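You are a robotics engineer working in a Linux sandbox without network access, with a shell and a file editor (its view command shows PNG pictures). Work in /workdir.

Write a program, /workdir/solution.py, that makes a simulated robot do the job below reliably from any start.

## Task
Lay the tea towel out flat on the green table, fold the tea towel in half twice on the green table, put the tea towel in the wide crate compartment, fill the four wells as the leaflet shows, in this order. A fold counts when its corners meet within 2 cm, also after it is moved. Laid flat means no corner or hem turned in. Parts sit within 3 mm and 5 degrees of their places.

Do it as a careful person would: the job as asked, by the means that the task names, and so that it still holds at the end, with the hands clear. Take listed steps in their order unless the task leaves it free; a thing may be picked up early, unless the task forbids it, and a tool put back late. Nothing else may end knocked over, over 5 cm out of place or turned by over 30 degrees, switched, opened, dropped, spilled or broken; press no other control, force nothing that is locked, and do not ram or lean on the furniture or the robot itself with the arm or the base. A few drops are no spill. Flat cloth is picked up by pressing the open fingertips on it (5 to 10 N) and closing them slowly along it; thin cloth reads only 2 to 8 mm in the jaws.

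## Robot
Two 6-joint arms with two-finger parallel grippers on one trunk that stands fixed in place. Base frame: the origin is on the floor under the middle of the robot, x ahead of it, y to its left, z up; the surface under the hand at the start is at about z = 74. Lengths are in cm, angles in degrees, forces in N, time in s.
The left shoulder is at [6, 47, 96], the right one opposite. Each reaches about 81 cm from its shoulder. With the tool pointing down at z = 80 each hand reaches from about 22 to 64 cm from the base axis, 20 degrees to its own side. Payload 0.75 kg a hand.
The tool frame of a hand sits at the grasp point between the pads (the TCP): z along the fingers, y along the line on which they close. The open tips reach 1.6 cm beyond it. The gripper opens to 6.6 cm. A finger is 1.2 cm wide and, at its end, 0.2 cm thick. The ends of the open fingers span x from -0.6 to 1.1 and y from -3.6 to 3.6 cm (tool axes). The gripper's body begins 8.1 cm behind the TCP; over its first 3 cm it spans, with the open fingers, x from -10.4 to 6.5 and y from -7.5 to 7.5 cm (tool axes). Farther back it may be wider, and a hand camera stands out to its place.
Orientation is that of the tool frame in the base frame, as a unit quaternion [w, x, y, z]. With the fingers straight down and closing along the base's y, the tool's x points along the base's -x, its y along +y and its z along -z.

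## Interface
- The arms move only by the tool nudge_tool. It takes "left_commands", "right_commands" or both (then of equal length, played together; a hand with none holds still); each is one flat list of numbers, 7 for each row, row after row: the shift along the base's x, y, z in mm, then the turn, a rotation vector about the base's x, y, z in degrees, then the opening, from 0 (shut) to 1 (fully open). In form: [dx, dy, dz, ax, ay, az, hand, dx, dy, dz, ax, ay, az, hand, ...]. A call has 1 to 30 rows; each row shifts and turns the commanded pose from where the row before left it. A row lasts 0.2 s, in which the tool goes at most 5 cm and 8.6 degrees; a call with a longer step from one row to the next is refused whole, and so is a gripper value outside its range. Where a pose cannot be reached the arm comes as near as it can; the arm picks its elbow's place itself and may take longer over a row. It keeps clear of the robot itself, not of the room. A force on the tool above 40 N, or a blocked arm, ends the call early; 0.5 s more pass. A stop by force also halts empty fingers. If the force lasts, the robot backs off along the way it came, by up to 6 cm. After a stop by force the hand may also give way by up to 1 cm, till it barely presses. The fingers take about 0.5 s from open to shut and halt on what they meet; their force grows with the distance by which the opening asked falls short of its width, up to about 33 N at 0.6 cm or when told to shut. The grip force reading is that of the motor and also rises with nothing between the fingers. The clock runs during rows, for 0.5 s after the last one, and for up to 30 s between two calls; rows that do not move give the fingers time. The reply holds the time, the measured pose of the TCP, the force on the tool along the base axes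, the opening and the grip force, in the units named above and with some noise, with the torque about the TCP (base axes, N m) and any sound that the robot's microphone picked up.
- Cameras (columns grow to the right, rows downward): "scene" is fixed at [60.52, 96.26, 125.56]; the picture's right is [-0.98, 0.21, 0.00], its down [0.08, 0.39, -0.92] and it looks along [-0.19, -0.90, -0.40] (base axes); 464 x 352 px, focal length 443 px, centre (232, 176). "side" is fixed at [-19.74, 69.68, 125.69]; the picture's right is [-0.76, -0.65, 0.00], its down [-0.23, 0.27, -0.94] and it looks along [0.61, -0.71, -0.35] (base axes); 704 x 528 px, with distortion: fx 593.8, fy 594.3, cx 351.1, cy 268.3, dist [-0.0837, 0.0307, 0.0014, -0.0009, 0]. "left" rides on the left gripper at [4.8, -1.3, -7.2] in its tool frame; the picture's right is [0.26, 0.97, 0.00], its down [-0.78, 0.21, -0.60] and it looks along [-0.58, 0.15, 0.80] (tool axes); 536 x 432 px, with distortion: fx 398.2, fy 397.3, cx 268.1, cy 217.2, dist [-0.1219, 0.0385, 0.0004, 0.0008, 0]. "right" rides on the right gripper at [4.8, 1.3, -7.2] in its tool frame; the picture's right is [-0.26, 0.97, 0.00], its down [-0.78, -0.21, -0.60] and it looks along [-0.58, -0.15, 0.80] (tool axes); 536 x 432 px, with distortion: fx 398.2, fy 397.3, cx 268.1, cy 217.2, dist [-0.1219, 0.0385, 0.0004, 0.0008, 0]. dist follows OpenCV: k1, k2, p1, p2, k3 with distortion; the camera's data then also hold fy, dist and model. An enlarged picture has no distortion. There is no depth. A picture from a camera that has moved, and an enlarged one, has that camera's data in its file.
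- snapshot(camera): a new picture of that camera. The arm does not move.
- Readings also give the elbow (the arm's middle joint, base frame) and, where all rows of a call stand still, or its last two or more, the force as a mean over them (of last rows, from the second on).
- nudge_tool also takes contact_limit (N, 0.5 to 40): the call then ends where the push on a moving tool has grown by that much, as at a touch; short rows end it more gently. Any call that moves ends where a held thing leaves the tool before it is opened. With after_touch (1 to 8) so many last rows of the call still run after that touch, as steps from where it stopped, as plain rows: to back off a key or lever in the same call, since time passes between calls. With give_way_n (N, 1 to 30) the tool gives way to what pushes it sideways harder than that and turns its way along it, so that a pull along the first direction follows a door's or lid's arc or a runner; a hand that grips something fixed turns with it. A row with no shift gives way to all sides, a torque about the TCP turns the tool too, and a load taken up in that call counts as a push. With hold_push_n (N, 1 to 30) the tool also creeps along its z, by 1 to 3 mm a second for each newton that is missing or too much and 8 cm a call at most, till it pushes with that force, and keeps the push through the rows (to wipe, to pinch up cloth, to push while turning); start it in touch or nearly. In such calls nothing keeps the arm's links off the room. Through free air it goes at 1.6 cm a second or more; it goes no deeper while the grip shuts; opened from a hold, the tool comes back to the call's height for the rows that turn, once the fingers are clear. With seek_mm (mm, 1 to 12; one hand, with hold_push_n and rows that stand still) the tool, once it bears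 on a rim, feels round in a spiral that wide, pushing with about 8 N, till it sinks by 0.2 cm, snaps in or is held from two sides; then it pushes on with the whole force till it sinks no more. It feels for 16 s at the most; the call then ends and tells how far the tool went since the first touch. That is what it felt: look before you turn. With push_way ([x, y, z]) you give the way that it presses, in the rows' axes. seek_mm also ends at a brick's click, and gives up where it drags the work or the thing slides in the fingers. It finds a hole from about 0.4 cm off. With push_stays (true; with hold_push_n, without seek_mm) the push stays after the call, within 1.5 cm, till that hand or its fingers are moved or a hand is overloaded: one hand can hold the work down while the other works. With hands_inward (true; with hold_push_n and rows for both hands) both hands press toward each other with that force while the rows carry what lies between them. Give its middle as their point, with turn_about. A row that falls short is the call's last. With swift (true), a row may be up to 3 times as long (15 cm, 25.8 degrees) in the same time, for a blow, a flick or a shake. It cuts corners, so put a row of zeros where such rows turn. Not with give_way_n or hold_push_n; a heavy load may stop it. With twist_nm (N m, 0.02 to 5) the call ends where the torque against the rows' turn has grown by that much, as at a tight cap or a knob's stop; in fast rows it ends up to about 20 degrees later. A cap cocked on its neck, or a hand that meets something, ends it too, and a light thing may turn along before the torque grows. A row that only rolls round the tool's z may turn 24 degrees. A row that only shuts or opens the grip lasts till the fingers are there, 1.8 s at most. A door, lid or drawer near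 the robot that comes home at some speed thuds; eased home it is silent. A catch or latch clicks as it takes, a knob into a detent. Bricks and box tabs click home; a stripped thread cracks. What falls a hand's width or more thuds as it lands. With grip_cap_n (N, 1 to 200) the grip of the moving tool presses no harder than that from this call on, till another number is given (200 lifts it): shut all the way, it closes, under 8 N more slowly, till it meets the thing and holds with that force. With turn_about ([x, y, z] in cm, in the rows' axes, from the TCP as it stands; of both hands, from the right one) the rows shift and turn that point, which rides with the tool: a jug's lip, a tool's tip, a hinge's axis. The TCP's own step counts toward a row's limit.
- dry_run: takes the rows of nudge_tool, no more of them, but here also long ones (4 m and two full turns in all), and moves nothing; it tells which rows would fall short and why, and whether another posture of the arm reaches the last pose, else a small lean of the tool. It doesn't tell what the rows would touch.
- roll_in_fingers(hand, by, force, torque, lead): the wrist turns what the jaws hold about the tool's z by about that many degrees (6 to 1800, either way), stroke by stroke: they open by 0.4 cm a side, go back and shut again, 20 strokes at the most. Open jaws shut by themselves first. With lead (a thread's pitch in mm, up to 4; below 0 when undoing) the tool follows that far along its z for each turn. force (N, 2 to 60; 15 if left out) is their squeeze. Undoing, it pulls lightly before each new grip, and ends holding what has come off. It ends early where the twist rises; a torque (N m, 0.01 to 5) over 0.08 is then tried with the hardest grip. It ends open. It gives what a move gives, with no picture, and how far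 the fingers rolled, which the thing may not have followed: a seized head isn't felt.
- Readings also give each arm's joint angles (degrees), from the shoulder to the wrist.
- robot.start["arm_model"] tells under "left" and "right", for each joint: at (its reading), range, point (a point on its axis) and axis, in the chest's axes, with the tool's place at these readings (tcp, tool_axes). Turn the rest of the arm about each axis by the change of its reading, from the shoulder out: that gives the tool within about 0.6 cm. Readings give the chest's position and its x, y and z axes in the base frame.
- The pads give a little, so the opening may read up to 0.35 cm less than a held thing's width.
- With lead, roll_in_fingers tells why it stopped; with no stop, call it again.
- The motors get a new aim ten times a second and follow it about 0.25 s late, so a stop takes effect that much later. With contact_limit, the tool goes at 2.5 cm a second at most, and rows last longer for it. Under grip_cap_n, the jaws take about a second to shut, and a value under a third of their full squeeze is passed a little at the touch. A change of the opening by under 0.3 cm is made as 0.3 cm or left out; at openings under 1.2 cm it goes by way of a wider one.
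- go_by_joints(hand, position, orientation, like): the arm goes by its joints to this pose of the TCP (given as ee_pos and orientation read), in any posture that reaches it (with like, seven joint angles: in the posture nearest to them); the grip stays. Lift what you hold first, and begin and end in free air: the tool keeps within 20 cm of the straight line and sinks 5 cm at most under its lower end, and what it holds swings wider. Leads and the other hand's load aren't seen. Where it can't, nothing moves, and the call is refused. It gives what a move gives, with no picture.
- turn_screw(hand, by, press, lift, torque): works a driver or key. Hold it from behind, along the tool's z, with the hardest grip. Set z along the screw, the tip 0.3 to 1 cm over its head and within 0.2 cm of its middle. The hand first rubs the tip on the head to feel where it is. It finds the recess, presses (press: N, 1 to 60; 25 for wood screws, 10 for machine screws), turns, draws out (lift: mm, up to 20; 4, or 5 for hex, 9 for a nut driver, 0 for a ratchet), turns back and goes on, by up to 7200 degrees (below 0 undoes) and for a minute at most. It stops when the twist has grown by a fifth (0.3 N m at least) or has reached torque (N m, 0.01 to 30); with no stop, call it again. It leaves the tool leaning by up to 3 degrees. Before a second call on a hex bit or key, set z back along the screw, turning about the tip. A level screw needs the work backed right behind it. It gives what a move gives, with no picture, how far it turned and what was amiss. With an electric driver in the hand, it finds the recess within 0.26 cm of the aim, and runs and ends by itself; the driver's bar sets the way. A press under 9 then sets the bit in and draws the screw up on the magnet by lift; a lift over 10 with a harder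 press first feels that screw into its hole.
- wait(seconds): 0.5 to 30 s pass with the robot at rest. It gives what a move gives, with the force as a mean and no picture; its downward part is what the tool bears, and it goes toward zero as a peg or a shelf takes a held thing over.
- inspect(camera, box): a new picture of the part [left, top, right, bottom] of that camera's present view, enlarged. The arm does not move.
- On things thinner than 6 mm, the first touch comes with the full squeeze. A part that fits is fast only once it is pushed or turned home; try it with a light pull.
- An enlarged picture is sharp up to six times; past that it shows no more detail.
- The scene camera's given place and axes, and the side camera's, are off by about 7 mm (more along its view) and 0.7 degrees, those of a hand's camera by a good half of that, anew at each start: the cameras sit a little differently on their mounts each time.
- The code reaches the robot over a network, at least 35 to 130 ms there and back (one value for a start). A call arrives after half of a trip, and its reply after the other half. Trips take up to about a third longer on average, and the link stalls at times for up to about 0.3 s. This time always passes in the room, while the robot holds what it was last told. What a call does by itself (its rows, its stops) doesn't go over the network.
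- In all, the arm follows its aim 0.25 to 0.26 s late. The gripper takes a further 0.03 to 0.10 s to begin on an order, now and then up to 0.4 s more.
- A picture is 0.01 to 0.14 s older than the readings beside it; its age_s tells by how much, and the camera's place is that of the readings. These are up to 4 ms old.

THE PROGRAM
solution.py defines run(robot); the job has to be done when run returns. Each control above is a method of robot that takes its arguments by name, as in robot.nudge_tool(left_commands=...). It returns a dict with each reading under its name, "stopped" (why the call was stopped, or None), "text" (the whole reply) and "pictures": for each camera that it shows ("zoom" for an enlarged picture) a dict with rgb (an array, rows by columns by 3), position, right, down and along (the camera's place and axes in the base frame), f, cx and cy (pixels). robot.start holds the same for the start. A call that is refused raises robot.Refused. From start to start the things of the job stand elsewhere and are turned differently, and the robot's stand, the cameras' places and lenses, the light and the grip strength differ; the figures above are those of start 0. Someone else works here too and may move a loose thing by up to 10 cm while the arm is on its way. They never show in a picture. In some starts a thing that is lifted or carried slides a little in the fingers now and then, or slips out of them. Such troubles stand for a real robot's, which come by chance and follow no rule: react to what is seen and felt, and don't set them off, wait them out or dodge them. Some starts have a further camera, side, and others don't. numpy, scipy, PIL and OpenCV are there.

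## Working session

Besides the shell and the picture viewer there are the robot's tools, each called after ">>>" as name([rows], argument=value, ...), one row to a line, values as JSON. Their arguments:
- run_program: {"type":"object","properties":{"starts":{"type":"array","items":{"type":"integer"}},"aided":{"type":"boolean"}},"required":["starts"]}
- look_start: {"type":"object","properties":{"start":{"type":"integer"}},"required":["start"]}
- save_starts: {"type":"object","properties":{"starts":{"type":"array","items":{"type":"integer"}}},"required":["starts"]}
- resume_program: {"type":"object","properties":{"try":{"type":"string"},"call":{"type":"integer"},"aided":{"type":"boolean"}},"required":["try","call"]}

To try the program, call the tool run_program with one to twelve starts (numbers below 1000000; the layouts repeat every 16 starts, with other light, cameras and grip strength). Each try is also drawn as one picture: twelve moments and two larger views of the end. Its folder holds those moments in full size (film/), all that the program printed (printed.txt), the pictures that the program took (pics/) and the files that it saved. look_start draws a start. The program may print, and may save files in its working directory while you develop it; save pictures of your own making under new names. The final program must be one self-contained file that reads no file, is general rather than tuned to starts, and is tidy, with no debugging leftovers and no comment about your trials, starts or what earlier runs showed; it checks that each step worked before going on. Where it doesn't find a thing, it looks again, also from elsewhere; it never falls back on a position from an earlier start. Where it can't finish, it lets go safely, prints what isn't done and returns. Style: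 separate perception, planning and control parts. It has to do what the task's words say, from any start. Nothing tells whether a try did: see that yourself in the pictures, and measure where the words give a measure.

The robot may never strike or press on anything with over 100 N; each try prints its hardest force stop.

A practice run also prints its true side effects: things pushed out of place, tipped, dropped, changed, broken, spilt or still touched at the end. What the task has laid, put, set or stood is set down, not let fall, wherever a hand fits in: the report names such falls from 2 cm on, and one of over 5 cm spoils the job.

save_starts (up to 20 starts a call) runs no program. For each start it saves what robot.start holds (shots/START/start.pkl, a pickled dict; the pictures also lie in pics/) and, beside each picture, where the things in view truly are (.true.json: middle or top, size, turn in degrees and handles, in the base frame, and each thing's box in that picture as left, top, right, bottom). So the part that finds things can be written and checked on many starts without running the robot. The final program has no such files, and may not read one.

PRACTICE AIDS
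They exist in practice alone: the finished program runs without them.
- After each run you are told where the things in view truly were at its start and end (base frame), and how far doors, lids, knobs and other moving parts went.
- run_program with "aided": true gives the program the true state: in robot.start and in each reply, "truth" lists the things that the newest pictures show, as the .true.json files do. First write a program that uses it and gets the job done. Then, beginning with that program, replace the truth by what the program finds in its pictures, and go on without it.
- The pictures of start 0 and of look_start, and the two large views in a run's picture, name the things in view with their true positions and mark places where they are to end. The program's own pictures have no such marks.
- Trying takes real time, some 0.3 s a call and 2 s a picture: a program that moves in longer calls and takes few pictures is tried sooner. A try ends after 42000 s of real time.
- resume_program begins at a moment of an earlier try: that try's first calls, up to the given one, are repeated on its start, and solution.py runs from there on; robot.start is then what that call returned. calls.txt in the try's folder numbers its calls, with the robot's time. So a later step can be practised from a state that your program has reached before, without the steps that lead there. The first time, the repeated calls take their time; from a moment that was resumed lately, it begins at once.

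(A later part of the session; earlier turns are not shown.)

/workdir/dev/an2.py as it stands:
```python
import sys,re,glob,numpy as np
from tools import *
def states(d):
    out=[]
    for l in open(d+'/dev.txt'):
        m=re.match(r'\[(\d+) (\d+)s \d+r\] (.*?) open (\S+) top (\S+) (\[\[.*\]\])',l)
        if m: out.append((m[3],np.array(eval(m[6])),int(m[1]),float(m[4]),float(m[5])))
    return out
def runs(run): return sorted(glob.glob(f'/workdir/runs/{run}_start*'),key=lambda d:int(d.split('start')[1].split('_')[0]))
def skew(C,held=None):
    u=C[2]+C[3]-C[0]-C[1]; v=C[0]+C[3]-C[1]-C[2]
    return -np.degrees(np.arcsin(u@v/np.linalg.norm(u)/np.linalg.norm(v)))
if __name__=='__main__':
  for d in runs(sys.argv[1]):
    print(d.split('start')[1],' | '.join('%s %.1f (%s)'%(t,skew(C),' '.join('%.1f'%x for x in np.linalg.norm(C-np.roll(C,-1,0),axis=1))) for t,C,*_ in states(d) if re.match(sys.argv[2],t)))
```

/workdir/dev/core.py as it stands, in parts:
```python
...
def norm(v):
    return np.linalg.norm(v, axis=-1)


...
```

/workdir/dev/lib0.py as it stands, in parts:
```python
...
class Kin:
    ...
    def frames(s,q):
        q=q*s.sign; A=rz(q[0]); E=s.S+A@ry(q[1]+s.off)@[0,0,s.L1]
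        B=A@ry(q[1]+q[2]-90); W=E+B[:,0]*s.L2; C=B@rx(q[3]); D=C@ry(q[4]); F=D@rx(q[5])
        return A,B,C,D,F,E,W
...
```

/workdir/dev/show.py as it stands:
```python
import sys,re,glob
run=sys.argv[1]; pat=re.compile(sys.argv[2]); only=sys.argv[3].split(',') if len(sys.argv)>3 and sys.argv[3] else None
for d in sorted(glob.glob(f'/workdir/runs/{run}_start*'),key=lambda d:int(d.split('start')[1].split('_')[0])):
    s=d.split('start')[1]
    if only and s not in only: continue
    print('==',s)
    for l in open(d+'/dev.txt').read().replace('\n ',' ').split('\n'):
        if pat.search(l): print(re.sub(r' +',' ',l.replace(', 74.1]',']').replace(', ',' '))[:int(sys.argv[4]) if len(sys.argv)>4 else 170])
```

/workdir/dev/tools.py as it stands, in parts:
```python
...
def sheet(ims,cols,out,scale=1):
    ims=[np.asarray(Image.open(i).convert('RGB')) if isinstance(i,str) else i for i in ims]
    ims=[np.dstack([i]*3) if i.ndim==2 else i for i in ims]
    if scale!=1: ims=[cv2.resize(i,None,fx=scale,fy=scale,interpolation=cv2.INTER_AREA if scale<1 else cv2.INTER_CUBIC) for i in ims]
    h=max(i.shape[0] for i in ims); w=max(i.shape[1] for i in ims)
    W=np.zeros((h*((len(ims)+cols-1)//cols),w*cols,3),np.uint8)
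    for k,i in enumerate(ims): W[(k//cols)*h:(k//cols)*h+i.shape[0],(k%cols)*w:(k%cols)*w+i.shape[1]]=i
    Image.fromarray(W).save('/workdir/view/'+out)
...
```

```bash
cd /workdir/dev; grep -n "^def " e4.py e5.py e6.py e7.py e8.py e9.py e10.py e11.py e12.py cl.py cl2.py | cut -c1-150; echo; cat e13.py; sed -n 1,57p e11.py | cut -c1-330
```

```text
e4.py:1:def leaned(spin,toward,angle):
e4.py:3:def upright(g,h,p,spin,least=0):
e4.py:9:def tip_pose(xy,yaw,pitch,z=TABLE_Z):
e4.py:12:def plan_pinch(g,h,corner,out,inner=3.0,outer=1.3,swing=45,want=None,z=TABLE_Z):
e4.py:28:def tw(g,tag):
e4.py:31:def pinch(g,G,press=.7,scoop=1.0,look=True):
e4.py:39:def final_spin(G,edge0,edge1,inward1):
e4.py:43:def hang_lay(g,G,edge0,span,length,y,x0,x1):
e4.py:54:def release(g,G,w=3.5):
e4.py:57:def overview(g,tag,at=(42,2)):
e4.py:60:def main(robot):
e5.py:1:def main(robot):
e6.py:1:def main(robot):
e7.py:1:def main(robot):
e8.py:1:def sure(g,make,hands):
e8.py:10:def cpinch(g,h,i,out,k):
e8.py:14:def main(robot):
e9.py:1:def sure(g,make,hands):
e9.py:10:def corners(g): return np.array(g.robot.truth['tea towel']['own_corners'])[:,:2]
e9.py:11:def cpinch(g,h,i,out,k):
e9.py:15:def edge(g,h,e,out,inner,w,want=None):
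e9.py:17:def main(robot):
e10.py:1:def sure(g,make,hands):
e10.py:10:def corners(g): return np.array(g.robot.truth['tea towel']['own_corners'])[:,:2]
e10.py:11:def cpinch(g,h,i,out,k):
e10.py:15:def edge(g,h,e,out,inner,w,want=None):
e10.py:17:def main(robot):
e10.py:79:def scoop(g,h,e,out,inner,w,tilt,plow,want):
e10.py:83:def centre_fold(g,G,length,end,way,pair):
e10.py:91:def wipe(g,ways):
e11.py:2:def fold1(g,sense,short=1.0,y=5.):
e11.py:15:def frame1(g,sense):
e11.py:17:def fold2P(g,sense,y):
e11.py:24:def fold2Q(g,sense,y):
e11.py:37:def transfer(g,kind,c,crease,open_right):
e11.py:52:def main(robot):
e12.py:1:def fold1(g,swing,sweep,drop,y=9.5):
e12.py:14:def end_pinch(g,h,e,u,inner,layers,turn,sweep):
e12.py:18:def fold2(g,side,brush,sweep,drop):
e12.py:35:def transfer(g,side,sweep,drop):
e12.py:45:def main(robot):
cl.py:1:def leaned(spin,toward,angle):
cl.py:3:def upright(g,h,p,spin,least=0):
cl.py:9:def tip_pose(xy,yaw,pitch,z=TABLE_Z):
cl.py:12:def plan_pinch(g,h,corner,out,inner=3.0,outer=1.3,swing=45,want=None,z=TABLE_Z):
cl.py:28:def tw(g,tag):
cl.py:31:def pinch(g,G,push=7,look=True,rows=6,above=9):
cl.py:43:def final_spin(G,edge0,edge1,inward1):
cl.py:47:def hang_lay(g,G,edge0,span,length,y,x0,x1):
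cl.py:58:def release(g,G,w=3.5):
cl.py:61:def overview(g,tag,at=(42,2)):
cl.py:64:def begin(robot):
cl.py:68:def both(g,tag):
cl.py:71:def resumed(robot,S):
cl.py:79:def variant(g,h,e,out,inner,w,tilt=0,close=None):
cl.py:88:def study(g,G,press=.8,steps=(.66,.33,0),pics=True):
cl.py:97:def arch(g,h,c,close,w,swing=0,want=None,z=TABLE_Z,**kw):
cl.py:111:def corner_arch(g,h,corner,out,close=None,swing=0,w=3.2,want=None):
cl.py:124:def park(g,name,to):
cl2.py:2:def pinch_pose(k,width,z=TABLE_Z):
cl2.py:6:def press(g,poses,push):
cl2.py:10:def pinch(g,G,push=7,look=False,rows=6,above=7):
cl2.py:21:def rep(g,hands,tag):
cl2.py:24:def sure(g,make,hands,look=False):
cl2.py:33:def corners(g): return np.array(g.robot.truth['tea towel']['own_corners'])[:,:2]
cl2.py:34:def cpinch(g,h,i,out,k):
cl2.py:38:def edge(g,h,e,out,inner,w,want=None,**kw):
cl2.py:40:def fit(g,h,G):
cl2.py:46:def slide(g,moves,push=4):
cl2.py:63:def pair_at(g,G,c,z,angle,half,spin,lean=0):
cl2.py:65:def go(g,poses,**kw): g.move({h:[p[h] for p in poses] for h in poses[0]},by_joints=True,**kw)
cl2.py:66:def pair_now(g):
cl2.py:68:def hoist(g,G,top,start,half,spin=None,pair=90):
cl2.py:72:def centre_fold(g,G,length,y,sense):
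cl2.py:77:def wipe(g,ways,w=3,far=3):
cl2.py:83:def flatten(g,S):
cl2.py:103:def start_up(robot):
cl2.py:113:def close_looks(g,c,dist=28):

def main(robot):
    g,S,K=start_up(robot); s=(5.,7.5)[K//2%2]; apex=(.95,1.05)[K%2]; side=(7.4,5.)[K//3%2]; kind=('T3','T1','T4')[K%3]; tilt=(40,25)[K//6]; a2=(17,15)[K//2%2]
    robot.say('variant',dict(s=s,apex=apex,side=side,kind=kind,tilt=tilt,a2=a2))
    flatten(g,S,s); robot.say('FLAT CALL',robot.n); fold1(g,s,.8,apex); robot.say('FOLD1 CALL',robot.n)
    u=fold2E(g,side,3.6,tilt,a2); robot.say('FOLD2 CALL',robot.n); transfer(g,kind,u)
VARIANTS=[('P',1,'T1'),('Q',-1,'T1'),('P',-1,'T2'),('Q',1,'T2'),('P',1,'T3'),('Q',-1,'T3'),('Q',-1,'T1'),('P',1,'T1'),('Q',1,'T2'),('P',-1,'T2'),('Q',1,'T3'),('P',-1,'T3')]
def fold1(g,sense,short=1.0,y=5.):
    robot=g.robot
    def make(h,k):
        C=corners(g); near,far=(C[1]+C[2])/2,(C[0]+C[3])/2; u=unit(far-near); v=unit(C[2]+C[3]-C[0]-C[1])
        return arch(g,h,(far-u*(2.5+.4*k) if h=='left' else near+u*(2.5+.4*k))+v*sense*short,heading(v),5.4,0,0)
    G=sure(g,make,HANDS); tw(g,'gripped'); robot.say('GRIP1 CALL',robot.n)
    centre_fold(g,G,19.8,y,sense); top,low=((3,2),(0,1)) if sense>0 else ((0,1),(3,2))
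    for k in range(4):
        C=overview(g,'fold1',(41-sense*5,y)) if k in(0,1) else tw(g,'fold1'); gap=[C[b]-C[t] for t,b in zip(top,low)]; robot.say('GAP1',*gap)
        if max(map(norm,gap))<.5 or k==3: break
        v=unit(C[top[0]]-C[top[1]]); u=-across(v)*sense
        slide(g,{h:(C[t]+u*2-v*2*SG[h],C[b]+u*2-v*2*SG[h]) for h,t,b in zip(HANDS,top,low) if norm(C[t]-C[b])>.35})
    robot.say('FOLD1 CALL',robot.n)
def frame1(g,sense):
    C=corners(g); L,R=(C[0]+C[3])/2,(C[1]+C[2])/2; v=unit(L-R); return L,R,v,-across(v)*sense
def fold2P(g,sense,y):
    def make(h,k):
        L,R,v,u=frame1(g,sense); m=(L+R)/2
        if (h=='right')==(sense>0): return edge(g,h,m,heading(-u),3+.3*k,4.8,-90,step=.2,plow=1)
        return arch(g,h,m+u*(22.2-2),heading(v),5.4,0,0,least=20 if sense<0 else 0)
    G=sure(g,make,HANDS,True); tw(g,'gripped2'); g.robot.say('GRIP2 CALL',g.robot.n)
    end=centre_fold(g,G,13,y,-1); return end+[5,0],np.array([-1.,0])
def fold2Q(g,sense,y):
    def make(h,k):
        L,R,v,u=frame1(g,sense); opened=(h=='left')==(sense>0); c=R if opened else R+u*22.2; o=-u if opened else u
        G=plan_pinch(g,h,c,heading(unit(o-v)),inner=3.4+.3*k,outer=1.4,swing=0); G.update(step=.2,plow=1); return fit(g,h,G)
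    G=sure(g,make,HANDS,True); tw(g,'gripped2'); g.robot.say('GRIP2 CALL',g.robot.n)
    inset=3.4/2**.5; top=75.6+30.3-inset; start=np.array([26.5,y]); at,mid=hoist(g,G,top,start,11.2-inset+.3); X=np.array([1.,0]); start[0]=28
    go(g,[at(mid[:2]+(np.array([38,y])-mid[:2])*t,mid[2]+(top+2.5-mid[2])*t,0) for t in(.5,1)]+[at(np.array([38,y])+(start-[38,y])*t,top+3,t) for t in np.linspace(0,1,7)[1:]],speed=14,rest=3); both(g,'hung')
    go(g,[at(start+X*x,z,1) for x,z in((0,top+1),(4,top-2),(17,top-14),(29,79),(32.5,77))],speed=12); rep(g,G,'flat'); C=tw(g,'flipped'); [g.look(h) for h in G]
    hem=(C[0]+C[3])/2; o=hem+[inset,-11.2*sense]; g.robot.say('aim',o,'open loop',start[0]+32.5-(30.3-inset)+inset)
    far=start[0]+32.5; go(g,[at(np.array([far+(o[0]-far)*t,y+(o[1]-y)*t]),77+9*math.sin(math.pi*t)**.8,1) for t in(.1,.25,.4,.6,.8)]+[at(o+X*.5,79,1)],speed=10); [g.look(h) for h in G]
    go(g,[at(o,76.7,1)],speed=5); rep(g,G,'laid'); tw(g,'laid')
    g.jaws({h:4 for h in G},4,{h:Pose(g.target(h).p+np.r_[unit(np.array([-1.,SG[h]]))*1.8,0],g.target(h).R) for h in G}); g.move({h:raised(g.target(h),7) for h in G},speed=10,ease=False)
    return o+[5,0],np.array([1.,0])
def transfer(g,kind,c,crease,open_right):
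    h='right'; robot=g.robot; box=np.array([42,-30.5]); inner=3.5
    def make(h,k):
        C=corners(g); m=C.mean(0); yr=m[1] if open_right else m[1]-22.3
        if kind=='T3': return edge(g,h,np.array([m[0]+crease[0]*15.2,yr+11.2]),heading(crease),inner+.3*k,5.6,90*crease[0],step=.4,plow=1)
        return edge(g,h,np.array([m[0]+crease[0]*7.3,yr]),-90,inner+.3*k,5.6,0,step=.4,plow=1)
    G=sure(g,make,[h],True); C=tw(g,'gripped3'); robot.say('GRIP3 CALL',robot.n); k=G[h]; p=g.target(h).p; y0=k['yaw']; n=np.r_[k['n'],0]*np.sign(k['n']@(crease if kind=='T3' else [0,-1]))
    L=(15 if kind=='T3' else 22.5)-inner; H=76.1+L; way=np.array([0,-1.]) if kind=='T3' else np.array([1.,0]); half=10.2 if kind=='T3' else 13.3; turn=wrap(heading(way)-heading(n))
    a=box-way*(half+2); b=box+way*(half-inner-1); U=lambda xy,z,t:upright(g,h,at_height(xy,z),y0+turn*t)
    lean=lambda xy,z,d:Pose(at_height(xy,z),leaned(y0+turn,way,d))
    q=p[:2]-n[:2]*L*.4
    g.move({h:[U(p[:2]-n[:2]*2,p[2]+6,0),U(q,H+2,0),U(q,H+6,.1),U((q+a)/2,H+6,.5),U(a,H+6,1)]},speed=10,by_joints=True,rest=3); both(g,'hang3'); g.look(h)
    g.move({h:[lean(a,H+2.5,0),lean(a+(b-a)*.25,H-1,0),lean(a+(b-a)*.7,84,5),lean(b-way*.5,79,10),lean(b,77.2,10)]},speed=8,by_joints=True); both(g,'held3'); g.look(h)
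    g.jaws({h:2.6},3,{h:lean(b+way*.8,77.8,10)}); g.move({h:[lean(b+way*1.5,80,10),lean(b,88,5)]},speed=8); C=tw(g,'MOVED'); robot.say('GAP3',C-C.mean(0))
    g.move({h:viewing_pose(h,(*box,74),34,tool_axes(20,-5))},by_joints=True,widths={h:6.6}); g.look(h); both(g,'end')
def main(robot):
    g,S,K=start_up(robot); how,sense,kind=VARIANTS[K]; robot.say('variant',how,sense,kind)
    flatten(g,S); robot.say('FLAT CALL',robot.n); fold1(g,sense,y=2. if how=='P' and sense>0 else 5.)
    c,crease=(fold2P if how=='P' else fold2Q)(g,sense,-3.5 if kind=='T3' else -1); C=tw(g,'FOLD2'); robot.say('GAP2',C-C.mean(0))
    close_looks(g,c); robot.say('FOLD2 CALL',robot.n)
    transfer(g,kind,c,crease,(how=='P')==(sense>0))
```

```bash
cd /workdir/dev; for r in 011 012; do python3 show.py $r 'variant|GAP1' '' 120 | tr '\n' ' ' | sed 's/== /\n/g' | cut -c1-420; echo; done; sed -n 60,82p cl2.py | cut -c1-300; for r in 013 014 015; do python3 show.py $r 'GAP' '' 150 | tr '\n' ' ' | sed 's/== /\n/g;s/\[[0-9]* [0-9]*s [0-9]*r\]//g' | cut -c1-330; echo; done
```

```text
3 [80 140s 591r] FOLD1 variant 0 
5 [80 150s 616r] FOLD1 variant 1 [100 174s 739r] GAP1 [3.9 0.3] [ 6.1 -1.9] [104 178s 750r] FOLD2 variant 1 [127 217s 1014r] MOVE variant 0 
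19 [87 153s 690r] FOLD1 variant 2 [107 189s 911r] GAP1 [6.9 0. ] [6.3 0.1] [111 192s 920r] FOLD2 variant 2 [134 229s 1158r] MOVE variant 0 
21 
35 [80 135s 536r] FOLD1 variant 0 [100 167s 714r] GAP1 [1. 0.4] [3.5 0.3] [104 170s 722r] FOLD2 variant 1 [127 201s 893r] MOVE variant 1 
37 [80 142s 562r] FOLD1 variant 1 [100 181s 803r] GAP1 [4.2 0.1] [ 0.4 -3.9] [104 184s 811r] FOLD2 variant 2 [126 221s 1064r] MOVE variant 1 
51 [80 139s 561r] FOLD1 variant 2 [100 170s 768r] GAP1 [6.1 0.4] [6.4 0.5] [104 174s 776r] FOLD2 variant 0 [127 206s 939r] MOVE variant 2 
53 [88 154s 646r] FOLD1 variant 3 [116 198s 901r] GAP1 [5.6 2.6] [ 0.1 -1.3] [120 203s 914r] FOLD2 variant 1 [143 240s 1164r] MOVE variant 2 
67 [87 160s 753r] FOLD1 variant 0 [107 195s 946r] GAP1 [ 2.9 -0.1] [ 7.8 -2.3] [111 199s 957r] FOLD2 variant 2 [133 231s 1149r] MOVE variant 2 
69 [80 140s 556r] FOLD1 variant 1 [100 172s 748r] GAP1 [-1.8 1.3] [2.5 0.3] [104 175s 755r] FOLD2 variant 0 [126 206s 912r] MOVE variant 0 
83 [80 135s 579r] FOLD1 variant 2 [100 163s 735r] GAP1 [5.9 0.2] [8.1 0.8] [104 166s 743r] FOLD2 variant 1 [127 199s 955r] MOVE variant 1 
85 [80 143s 591r] FOLD1 variant 3 [100 185s 814r] GAP1 [-1.6 1.9] [ 0.5 -1.4] [104 190s 826r] FOLD2 variant 2 [127 231s 1088r] MOVE variant 2 


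3 [82 144s 700r] variant alpha 0 tilt 0 plow 1 [101 181s 991r] GAP1 [-0.1 -0.3] [2.6 0. ] 
5 [80 146s 714r] variant alpha 1 tilt 3 plow 1 [93 178s 1000r] Traceback (most recent call last): File "solution.py" line 521 in run main(tap) ~~~~^^^^^ File "solution 
19 [90 156s 779r] variant alpha 0 tilt 3 plow 0 [109 192s 1084r] GAP1 [0.8 1.7] [0.8 1.3] 
21 [80 148s 675r] variant alpha 1 tilt 0 plow 1 [94 186s 990r] Traceback (most recent call last): File "solution.py" line 521 in run main(tap) ~~~~^^^^^ File "solution. 
35 [82 139s 639r] variant alpha 0 tilt 3 plow 1 [101 176s 903r] GAP1 [-0.1 1.7] [0.6 2.5] 
37 [80 142s 669r] variant alpha 1 tilt 3 plow 0 [102 195s 1118r] Traceback (most recent call last): File "solution.py" line 521 in run main(tap) ~~~~^^^^^ File "solutio 
51 [89 151s 751r] variant alpha 1 tilt 0 plow 1 [103 184s 1076r] Traceback (most recent call last): File "solution.py" line 521 in run main(tap) ~~~~^^^^^ File "solutio 
53 [80 139s 653r] variant alpha 0 tilt 3 plow 1 [107 190s 1023r] GAP1 [1.6 5.5] [-1. 3.5] 
67 [95 182s 893r] variant alpha 1 tilt 3 plow 0 [109 221s 1205r] Traceback (most recent call last): File "solution.py" line 521 in run main(tap) ~~~~^^^^^ File "solutio 
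69 [80 138s 626r] variant alpha 0 tilt 0 plow 1 [99 178s 970r] GAP1 [1.3 1.7] [1.7 3. ] 
83 [88 153s 679r] variant alpha 1 tilt 3 plow 1 [102 186s 976r] Traceback (most recent call last): File "solution.py" line 521 in run main(tap) ~~~~^^^^^ File "solution 
85 [80 138s 639r] variant alpha 0 tilt 3 plow 0 [99 178s 955r] GAP1 [4.6 3.4] [1.6 3.2] 

        for h in moves: extra[h]=extra[h]+left[h]
    for h in moves: g.resync(h)
    g.move({h:raised(g.target(h),5) for h in moves},speed=10,ease=False)
def pair_at(g,G,c,z,angle,half,spin,lean=0):
    return {h:upright(g,h,at_height(c+along(angle)*half*SG[h],z),spin[h],int(G[h].get('least',0)*lean)) for h in G}
def go(g,poses,**kw): g.move({h:[p[h] for p in poses] for h in poses[0]},by_joints=True,**kw)
def pair_now(g):
    now={h:g.target(h).p for h in HANDS}; d=now['left']-now['right']; return (now['left']+now['right'])/2,heading(d),norm(d[:2])/2
def hoist(g,G,top,start,half,spin=None,pair=90):
    mid,a0,h0=pair_now(g); turn=wrap(pair-a0); spin=spin or {h:G[h]['yaw']+turn for h in G}; half=half or h0+.2
    at=lambda c,z,t:pair_at(g,G,c,z,a0+turn*t,h0+(half-h0)*t,{h:G[h]['yaw']+(spin[h]-G[h]['yaw'])*t for h in G},1-t)
    return at,mid
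def centre_fold(g,G,length,y,sense):
    start=np.array([41-sense*13.,y]); top=75.6+length; at,mid=hoist(g,G,top,start,None); way=np.array([sense,0.]); travel=min(26,length+8)
    go(g,[at(mid[:2],mid[2]+(top+2.5-mid[2])*t,0) for t in(.5,1)]+[at(mid[:2]+(start-mid[:2])*t,top+3,t) for t in np.linspace(0,1,7)[1:]],speed=12,rest=3); both(g,'hung')
    go(g,[at(start+way*x,z,1) for x,z in((0,top+1),(4,top-2),(travel*.55,top-length*.5),(travel-2.5,78),(travel,76.6))],speed=10); rep(g,G,'laid'); tw(g,'laid')
    end=start+way*travel; wipe(g,{h:way for h in G}); return end
def wipe(g,ways,w=3,far=3):
    g.jaws({h:w for h in ways},3)
    def on(h,d,z):
        T=g.target(h); p=T.p+np.r_[ways[h]*d,z]; p[0]=max(p[0],26); P=Pose(p,T.R)
        return P if g.arms[h].inverse(P,-3) is not None else upright(g,h,p,heading(-T.R[:,0]))
    g.move({h:[on(h,far,.3),on(h,far,3),on(h,0,8)] for h in ways},speed=10,by_joints=True,ease=False)

3  GAP1 [1.7 3.2] [0.4 4.8]  GAP1 [2. 3.1] [1.1 4.7]  GAP1 [2.1 2.9] [1.7 4.5]  GAP1 [2.5 2.6] [2.2 4.4]  GAP2 [[ 0.73 1.08] [ 0.42 0.28] [ 2.92 -1.22] [-4.08 -0.12]]  GAP3 [[-9.15 -2.27] [ 4.85 2.03] [ 7.95 6.53] [-3.65 -6.27]] 
5  GAP1 [-2.6 -5.7] [-3.6 -2.4]  GAP1 [-2.7 -5.9] [-4. -1.8]  GAP1 [-3.6 -5.1] [-4.2 -1.3]  GAP1 [-5.1 -3.1] [-4.3 -0.6]  Traceback (most recent call last): File "solution.py" line 524 in run main(tap) ~~~~^^^^^ File "solution.py" line 830 in main c,creas 
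19  GAP1 [-2.1 -2.1] [-3. -1.1]  GAP1 [-2.2 -2. ] [-3.2 -0.6]  GAP1 [-2.3 -1.9] [-3.3 -0.4]  GAP1 [-2.4 -1.8] [-3.3 -0.2]  Traceback (most recent call last): File "solution.py" line 524 in run main(tap) ~~~~^^^^^ File "solution.py" line 830 in main c,creas 
21  GAP1 [-1. 0.3] [1.1 0.1]  GAP1 [-1. 0.2] [1. 0.2]  GAP1 [-0.8 0.2] [1. 0.2]  GAP1 [-0.9 0.1] [0.9 0.3]  GAP2 [[-0.48 -3.25] [ 3.52 -7.45] [-3.48 1.25] [ 0.43 9.45]]  GAP3 [[-0.48 -3.25] [ 3.52 -7.45] [-3.48 1.25] [ 0.43 9.45]] 
35  GAP1 [1.4 3.7] [-1.4 4.6]  GAP1 [1.8 3.5] [-0.7 4.6]  GAP1 [2.1 3.4] [-0.2 4.6]  GAP1 [2.5 3.1] [0.4 4.5]  Traceback (most recent call last): File "solution.py" line 524 in run main(tap) ~~~~^^^^^ File "solution.py" line 830 in main c,creas 
37  GAP1 [ 3.3 -4.2] [-1. -4.5]  GAP1 [ 2.6 -4.8] [-1.7 -4.2]  GAP1 [ 1.9 -5.2] [-1.7 -3.1]  GAP1 [ 1.1 -5.2] [-0.4 0. ]  Traceback (most recent call last): File "solution.py" line 524 in run main(tap) ~~~~^^^^^ File "solution.py" line 830 in main c,creas 
51  GAP1 [ 2. -4.7] [-0.2 -4.3]  GAP1 [ 1.8 -4.9] [-0.7 -4.2]  GAP1 [ 1.2 -4.9] [-0.4 -1.9]  GAP1 [ 1. -4.9] [-0.1 -0.4]  Traceback (most recent call last): File "solution.py" line 524 in run main(tap) ~~~~^^^^^ File "solution.py" line 830 in main c,creas 
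53 
67  GAP1 [1.5 2.9] [-0.7 1.9]  GAP1 [1.8 2.8] [-0.5 2.1]  GAP1 [2.1 2.6] [-0.3 2.2]  GAP1 [2.2 2.4] [-0.1 2.3]  GAP2 [[-3.73 -1.2 ] [ 1.88 0.1 ] [-0.52 -0.6 ] [ 2.38 1.7 ]]  GAP3 [[ 1.05 -3.05] [ 0.05 0.35] [ 0.15 -0.85] [-1.25 3.55]] 
69  GAP1 [ 2.1 -3.7] [-0.9 -3.9]  GAP1 [ 1.8 -4.1] [-1.3 -3.7]  GAP1 [ 1.3 -4.2] [-1.7 -3.6]  GAP1 [ 0.7 -4.4] [-0.6 -0.2]  Traceback (most recent call last): File "solution.py" line 524 in run main(tap) ~~~~^^^^^ File "solution.py" line 830 in main c,crease 
83  GAP1 [4.5 3.5] [-0.6 5.6]  GAP1 [4.9 2.8] [1.1 5.7]  GAP1 [5.2 1.7] [2.3 5. ]  GAP1 [5.4 0.7] [3.2 4.3]  Traceback (most recent call last): File "solution.py" line 524 in run main(tap) ~~~~^^^^^ File "solution.py" line 830 in main c,creas 
85  GAP1 [ 2.7 -3.6] [-0.9 -3.5]  GAP1 [ 2.3 -4. ] [-1.2 -3.5]  GAP1 [ 1.8 -4.1] [-1.6 -3.4]  GAP1 [ 1.4 -4.4] [-0.5 -0.2]  Traceback (most recent call last): File "solution.py" line 524 in run main(tap) ~~~~^^^^^ File "solution.py" line 830 in main c,crease= 


3  GAP1 [-1. 0.] [1.2 1.2]  GAP2 [[-0.48 0.18] [ 0.52 1.38] [-1.58 0.78] [ 1.52 -2.32]] 4.38 
5  GAP1 [ 1.1 -0.3] [2.6 2.1] 
19  GAP1 [-1. 0.3] [1.7 1.9] 
21  GAP1 [-0.6 -0.2] [0.8 0.9] 
35  GAP1 [ 3.7 -0.9] [0.9 2.6]  GAP2 [[-0.83 9.47] [ 0.58 -0.12] [-0.02 -1.83] [ 0.27 -7.53]] 17.04  GAP3 [[ -9.8 0.12] [ -2.6 14.53] [ -1.4 -1.18] [ 13.8 -13.48]] 32.45 
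37  GAP1 [1.9 1.1] [-0.1 3.1]  GAP2 [[ 1.02 -0.35] [ 0.23 0.95] [-1.07 1.45] [-0.17 -2.05]] 3.61  GAP3 [[ 2.6 -0.97] [ 4.2 -0.97] [-12.8 2.13] [ 6. -0.17]] 18.94 
51  GAP1 [ 0.4 -0.3] [1. 0.] 
53  GAP1 [-0.1 -0.2] [1.8 0.8]  GAP2 [[ 1.15 2.18] [ 0.05 1.28] [-2.35 0.68] [ 1.15 -4.12]] 6.3 
67  GAP1 [ 1.2 -0.3] [1.3 1.4]  GAP2 [[ 1.55 0.52] [-0.45 1.62] [-1.55 0.42] [ 0.45 -2.58]] 4.3 
69  GAP1 [ 2.2 -1. ] [1.4 1.8]  GAP2 [[ 2.33 2.1 ] [-0.67 1.4 ] [ 0.33 -1.7 ] [-1.97 -1.8 ]] 5.81  GAP3 [[ 2.85 1.57] [ 5.85 -3.43] [-9.35 -1.93] [ 0.65 3.77]] 15.27 
83  GAP1 [ 0.4 -0.3] [2.4 1.6] 
85  GAP1 [-0.3 -0.1] [2.6 0.9] 


3  GAP1 [-1.6 -2.2] [2. 2.2]  GAP2 [[-1.9 -2.25] [ 0.2 -0.05] [ 1.2 1.85] [ 0.5 0.45]] 5.14  GAPs [[-2.23 1.47] [-0.13 -0.62] [ 1.77 -1.22] [ 0.57 0.38]] 4.83  GAP3 [[ 3.88 10.32] [ 2.97 8.02] [-3.33 -8.58] [-3.53 -9.78]] 21.42 
5  GAP1 [ 1.2 -0.7] [1.1 1.3]  GAP2 [[-0.6 -0.82] [ 0.5 0.38] [ 0.8 0.47] [-0.7 -0.03]] 1.91  GAPs [[-0.62 -0.88] [ 0.57 0.32] [ 0.77 0.52] [-0.73 0.02]] 1.98  GAP3 [[-0.52 0.27] [ 0.18 0.67] [-0.02 0.07] [ 0.38 -1.03]] 1.71 
19 
21  GAP1 [ 2.4 -3.8] [0.5 2.6]  GAP2 [[-0.15 -4.55] [ 0.35 -2.95] [ 2.05 2.15] [-2.25 5.35]] 10.12  GAPs [[-4.47 0.25] [-3.07 -0.45] [ 2.13 -1.95] [ 5.43 2.15]] 10.08  GAP3 [[-3.77 1.13] [-3.67 -1.97] [ 0.03 1.03] [ 7.43 -0.17]] 11.28 
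35  GAP1 [ 6.5 -1.6] [0.9 2.5]  GAP2 [[-2.18 -3.75] [-1.58 -1.25] [ 0.82 -0.15] [ 2.92 5.15]] 10.26  GAPs [[-2.62 -3.47] [-1.72 -1.08] [ 0.77 -0.17] [ 3.58 4.72]] 10.28  GAP3 [[ 2.65 -1.4 ] [ 2.15 -0.5 ] [ 0.25 -0.6 ] [-5.05 2.5 ]] 8.63 
37  GAP1 [ 2.5 -0.4] [4.3 7.7]  GAP2 [[-1.55 -9.6 ] [ 2.85 -1.9 ] [-0.55 7. ] [-0.75 4.5 ]] 16.63  GAPs [[ 9.53 -2.95] [ 2.83 2.85] [-7.57 -0.35] [-4.77 0.45]] 17.3  GAP3 [[ 7.27 3.4 ] [ 2.07 3.7 ] [-7.03 -3.4 ] [-2.33 -3.7 ]] 15.83 
51  GAP1 [ 0.3 -2.5] [1.5 2.4]  GAP2 [[-0.53 -1.6 ] [ 0.77 0.8 ] [ 0.07 0.4 ] [-0.33 0.4 ]] 2.73  GAPs [[-0.75 -1.53] [ 0.95 0.67] [ 0.15 0.37] [-0.35 0.47]] 2.78  GAP3 [[ 3.02 4.73] [ 3.52 0.73] [-3.07 -2.77] [-3.47 -2.67]] 9.85 
53 
67 
69  GAP1 [-0.2 -1. ] [-1.1 0.9] 
83  Traceback (most recent call last): File "solution.py" line 718 in run main(tap) ~~~~^^^^^ File "solution.py" line 899 in main flatten 
85 
```

```bash
cd /workdir/dev; cat > /tmp/a.py <<'E'
from an2 import *
for d in runs('016'):
    S=states(d); v=[l for l in open(d+'/dev.txt') if 'variant' in l][0].split('variant')[1].strip()[:40]
    lay=[(C,o) for t,C,n,o,top in S if t=='lay']
    s=' | '.join('%.2f (%s)'%(o,' '.join('%.1f'%x for x in np.linalg.norm(C-np.roll(C,-1,0),axis=1))) for C,o in lay)
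    f=[(C,top) for t,C,n,o,top in S if t=='FOLD1']
    print(d.split('start')[1],v,s, [((C[1]-C[0]).round(1),(C[2]-C[3]).round(1),top) for C,top in f])
E
python3 /tmp/a.py 2>&1 || PYTHONPATH=. python3 /tmp/a.py; B=3 python3 ov.py 016 FOLD1 '' 24,56,-14,40 .15 3
```

```text
Traceback (most recent call last):
  File "/tmp/a.py", line 1, in <module>
    from an2 import *
ModuleNotFoundError: No module named 'an2'Traceback (most recent call last):
  File "/tmp/a.py", line 1, in <module>
    from an2 import *
  File "/workdir/dev/an2.py", line 2, in <module>
    from tools import *
  File "/workdir/dev/tools.py", line 1, in <module>
    import pickle,json,glob,numpy as np,cv2
ModuleNotFoundError: No module named 'cv2'
```

View /workdir/view/a.png

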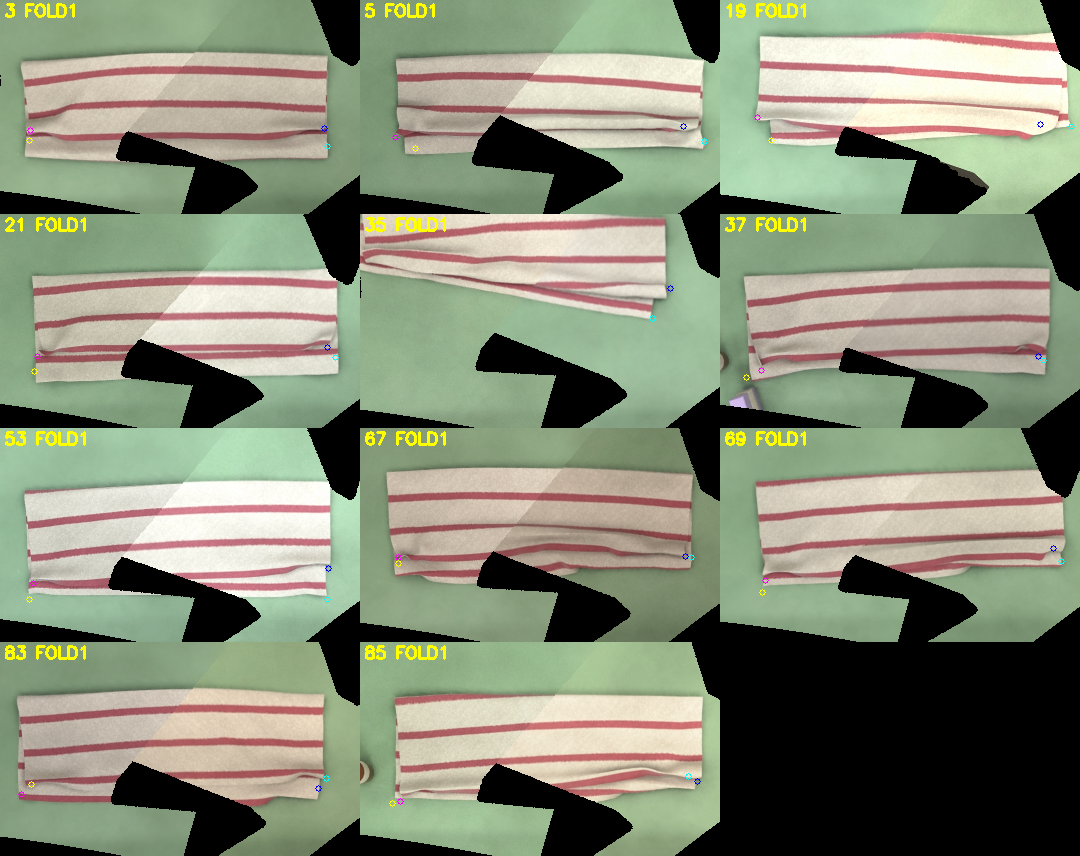

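```bash
cd /workdir/dev; cat > chain.py <<'E'
import numpy as np,cv2
from tools import sheet
def sim(rows,z0,L=27.,tau=.12,order=2,N=18,mu=.5,damp=.6,T=None,draw=None):
    """rows: (da,dz) per 0.2 s; hand starts at (0,z0); returns touchdown (t,a,angle,vx,vz)"""
    l=L/N; x=np.c_[np.zeros(N+1),z0-l*np.arange(N+1)]; v=np.zeros_like(x); dt=.002
    P=np.vstack([[0,z0],[0,z0]+np.cumsum(rows,0)]); ts=np.arange(len(P))*.2; f=[x[0].copy() for _ in range(order)]; hit=None; frames=[]; back=0
    w=np.ones(N+1); w[0]=0; w[-1]=2
    for k in range(int((T or ts[-1]+.8)/dt)):
        t=k*dt; u=np.array([np.interp(t,ts,P[:,i]) for i in(0,1)])
        for i in range(order): f[i]+=(u-f[i])*dt/(tau/order); u=f[i]
        v[:,1]-=981*dt; v*=1-damp*dt; p=x+v*dt; p[0]=u; pen=np.zeros(N+1)
        for it in range(3):
            d=np.diff(p,axis=0); n=np.linalg.norm(d,axis=1); e=d/n[:,None]
            A=np.diag(w[:-1]+w[1:])-np.diag(w[1:-1]*(e[:-1]*e[1:]).sum(1),1)-np.diag(w[1:-1]*(e[:-1]*e[1:]).sum(1),-1)
            lam=np.linalg.solve(A+1e-6*np.eye(N),n-l)[:,None]*e; p[:-1]+=w[:-1,None]*lam; p[1:]-=w[1:,None]*lam
            q=np.maximum(-p[:,1],0); p[:,1]+=q; s=p[:,0]-x[:,0]; p[:,0]-=np.sign(s)*np.minimum(abs(s),mu*q); pen+=q
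        back=min(back,p[-1,0])
        if hit is None and pen.max()>0:
            d=p[-3]-p[-1]; hit=(t,p[-1,0],np.degrees(np.arctan2(d[0],d[1])),*v[-1],int(pen.argmax()))
        v=(p-x)/dt; x=p
        if k%40==0: frames.append(x.copy())
    return hit,x,frames,back
def pic(fr,tag):
    im=np.full((270,420,3),255,np.uint8)
    for i,x in enumerate(fr): cv2.polylines(im,[np.c_[130+x[:,0]*7,260-x[:,1]*7].astype(np.int32)],False,(int(255*i/len(fr)),0,255-int(255*i/len(fr))),1,cv2.LINE_AA)
    cv2.putText(im,tag,(4,16),0,.5,(0,0,0)); return im
if __name__=='__main__':
    V={'slow':([(1.8,-1)]*5+[(1.5,-2)]*8,29.5),'fling':([(13,-3),(11,-9),(3,-5)],29),'fling2':([(13.5,-5),(10,-10),(2,-3)],29.5),
       'pump5':([(-5,0),(-5,0),(11,-5),(10,-10),(2,-3)],29),'pump3':([(-3.5,0),(-3.5,0),(4,-2.5),(3.5,-3.4),(3,-3.8),(3,-3.8)],28.5),'pump1':([(-8,0),(4,-2),(12,-8),(7,-7)],29),
       'pump5b':([(-5,0),(-5,0),(6,-4),(8,-8),(6,-5)],29),'pump4':([(-4,0),(-4,0),(7,-5),(8,-8),(5,-4)],28.7),'pump7':([(-7,0),(-6,0),(6,-5),(8,-8),(5,-4)],29)}
    ims=[]
    for n,(rows,z0) in V.items():
        out=[sim(rows,z0,L,tau) for tau,L in((.12,27),(.2,27),(.12,26),(.2,28))]
        print(n,*[np.round(o[0],1) for o in out],'end',out[0][1][-1].round(1),out[0][1][0].round(1),'back',round(out[0][3],1)); ims.append(pic(out[0][2],n))
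    sheet(ims,3,'a.png')
E
time python3 chain.py
```

```text
slow [ 0.6  5.1 -2.5 15.2 -6.9 18. ] [ 0.7  4.9 -1.2 14.2 -6.9 18. ] [ 0.8  7.3 -2.1  6.9 -7.  18. ] [ 0.5  1.6  3.6 16.9 -7.2 18. ] end [6. 0.] [21.   8.5] back 0
fling [  0.4   4.7  78.9  80.5 -49.1  17. ] [  0.4   2.4  49.8  49.9 -26.   18. ] [  0.4   6.4  78.3  89.5 -69.1  17. ] [ 0.3  0.  11.   2.2 -8.5 18. ] end [15.8  0. ] [27. 12.] back 0
fling2 [  0.4   1.8  68.9  54.  -15.5  18. ] [  0.3   0.3  27.1  10.8 -14.1  18. ] [  0.4   4.2  83.9  79.5 -46.6  17. ] [  0.2   0.    1.    0.1 -12.5  18. ] end [12.4  0. ] [25.5 11.5] back 0
pump5 [  0.8 -10.9 101.5  76.9 -83.3  17. ] [  0.8 -12.4  68.2  52.1 -46.   18. ] [  0.8  -9.6  96.5  83.  -99.8  17. ] [  0.6  -8.6   0.4 -46.9 -10.3  18. ] end [0.3 0. ] [13. 11.] back -16.5
pump3 [  0.8 -11.4  47.4  32.1 -21.3  18. ] [  0.8 -10.7  30.9   6.8 -11.4  18. ] [  0.8  -9.6  42.4  56.  -38.7  18. ] [  0.6  -5.7   0.  -33.4  -8.1  18. ] end [-4.2  0. ] [ 6.5 15. ] back -12.2
pump1 [  0.7 -11.5  41.8  74.3 -58.4  18. ] [  0.7 -11.8  39.9  30.2 -26.8  18. ] [  0.7  -9.9  33.4  82.6 -60.2  18. ] [  0.5  -5.2 -18.1 -65.2 -21.2  18. ] end [1.9 0. ] [15. 12.] back -15.0
pump5b [  0.8 -15.3  72.6  49.4 -46.   18. ] [  0.8 -15.1  44.2   7.2 -15.6  18. ] [  0.8 -14.   69.3  61.8 -63.8  18. ] [  0.6  -9.2   1.  -46.2 -10.4  18. ] end [-4.9  0. ] [10. 12.] back -17.2
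pump4 [  0.6 -10.9   5.4 -33.4  -7.5  18. ] [  0.6  -9.1   2.6 -34.  -11.3  18. ] [  0.8 -12.   72.4  46.8 -35.5  18. ] [  0.6  -5.5  -2.  -38.3 -13.3  18. ] end [-4.1  0. ] [12.  11.7] back -12.4
pump7 [  0.8 -19.6  77.3  56.6 -55.5  17. ] [  0.8 -19.5  51.5  15.6 -21.1  18. ] [  0.8 -18.2  74.6  67.9 -72.7  18. ] [  0.6 -11.3   2.5 -63.8 -13.1  18. ] end [-8.  0.] [ 6. 12.] back -22.1
real	0m6.731s
user	0m6.854s
sys	0m0.072s
```

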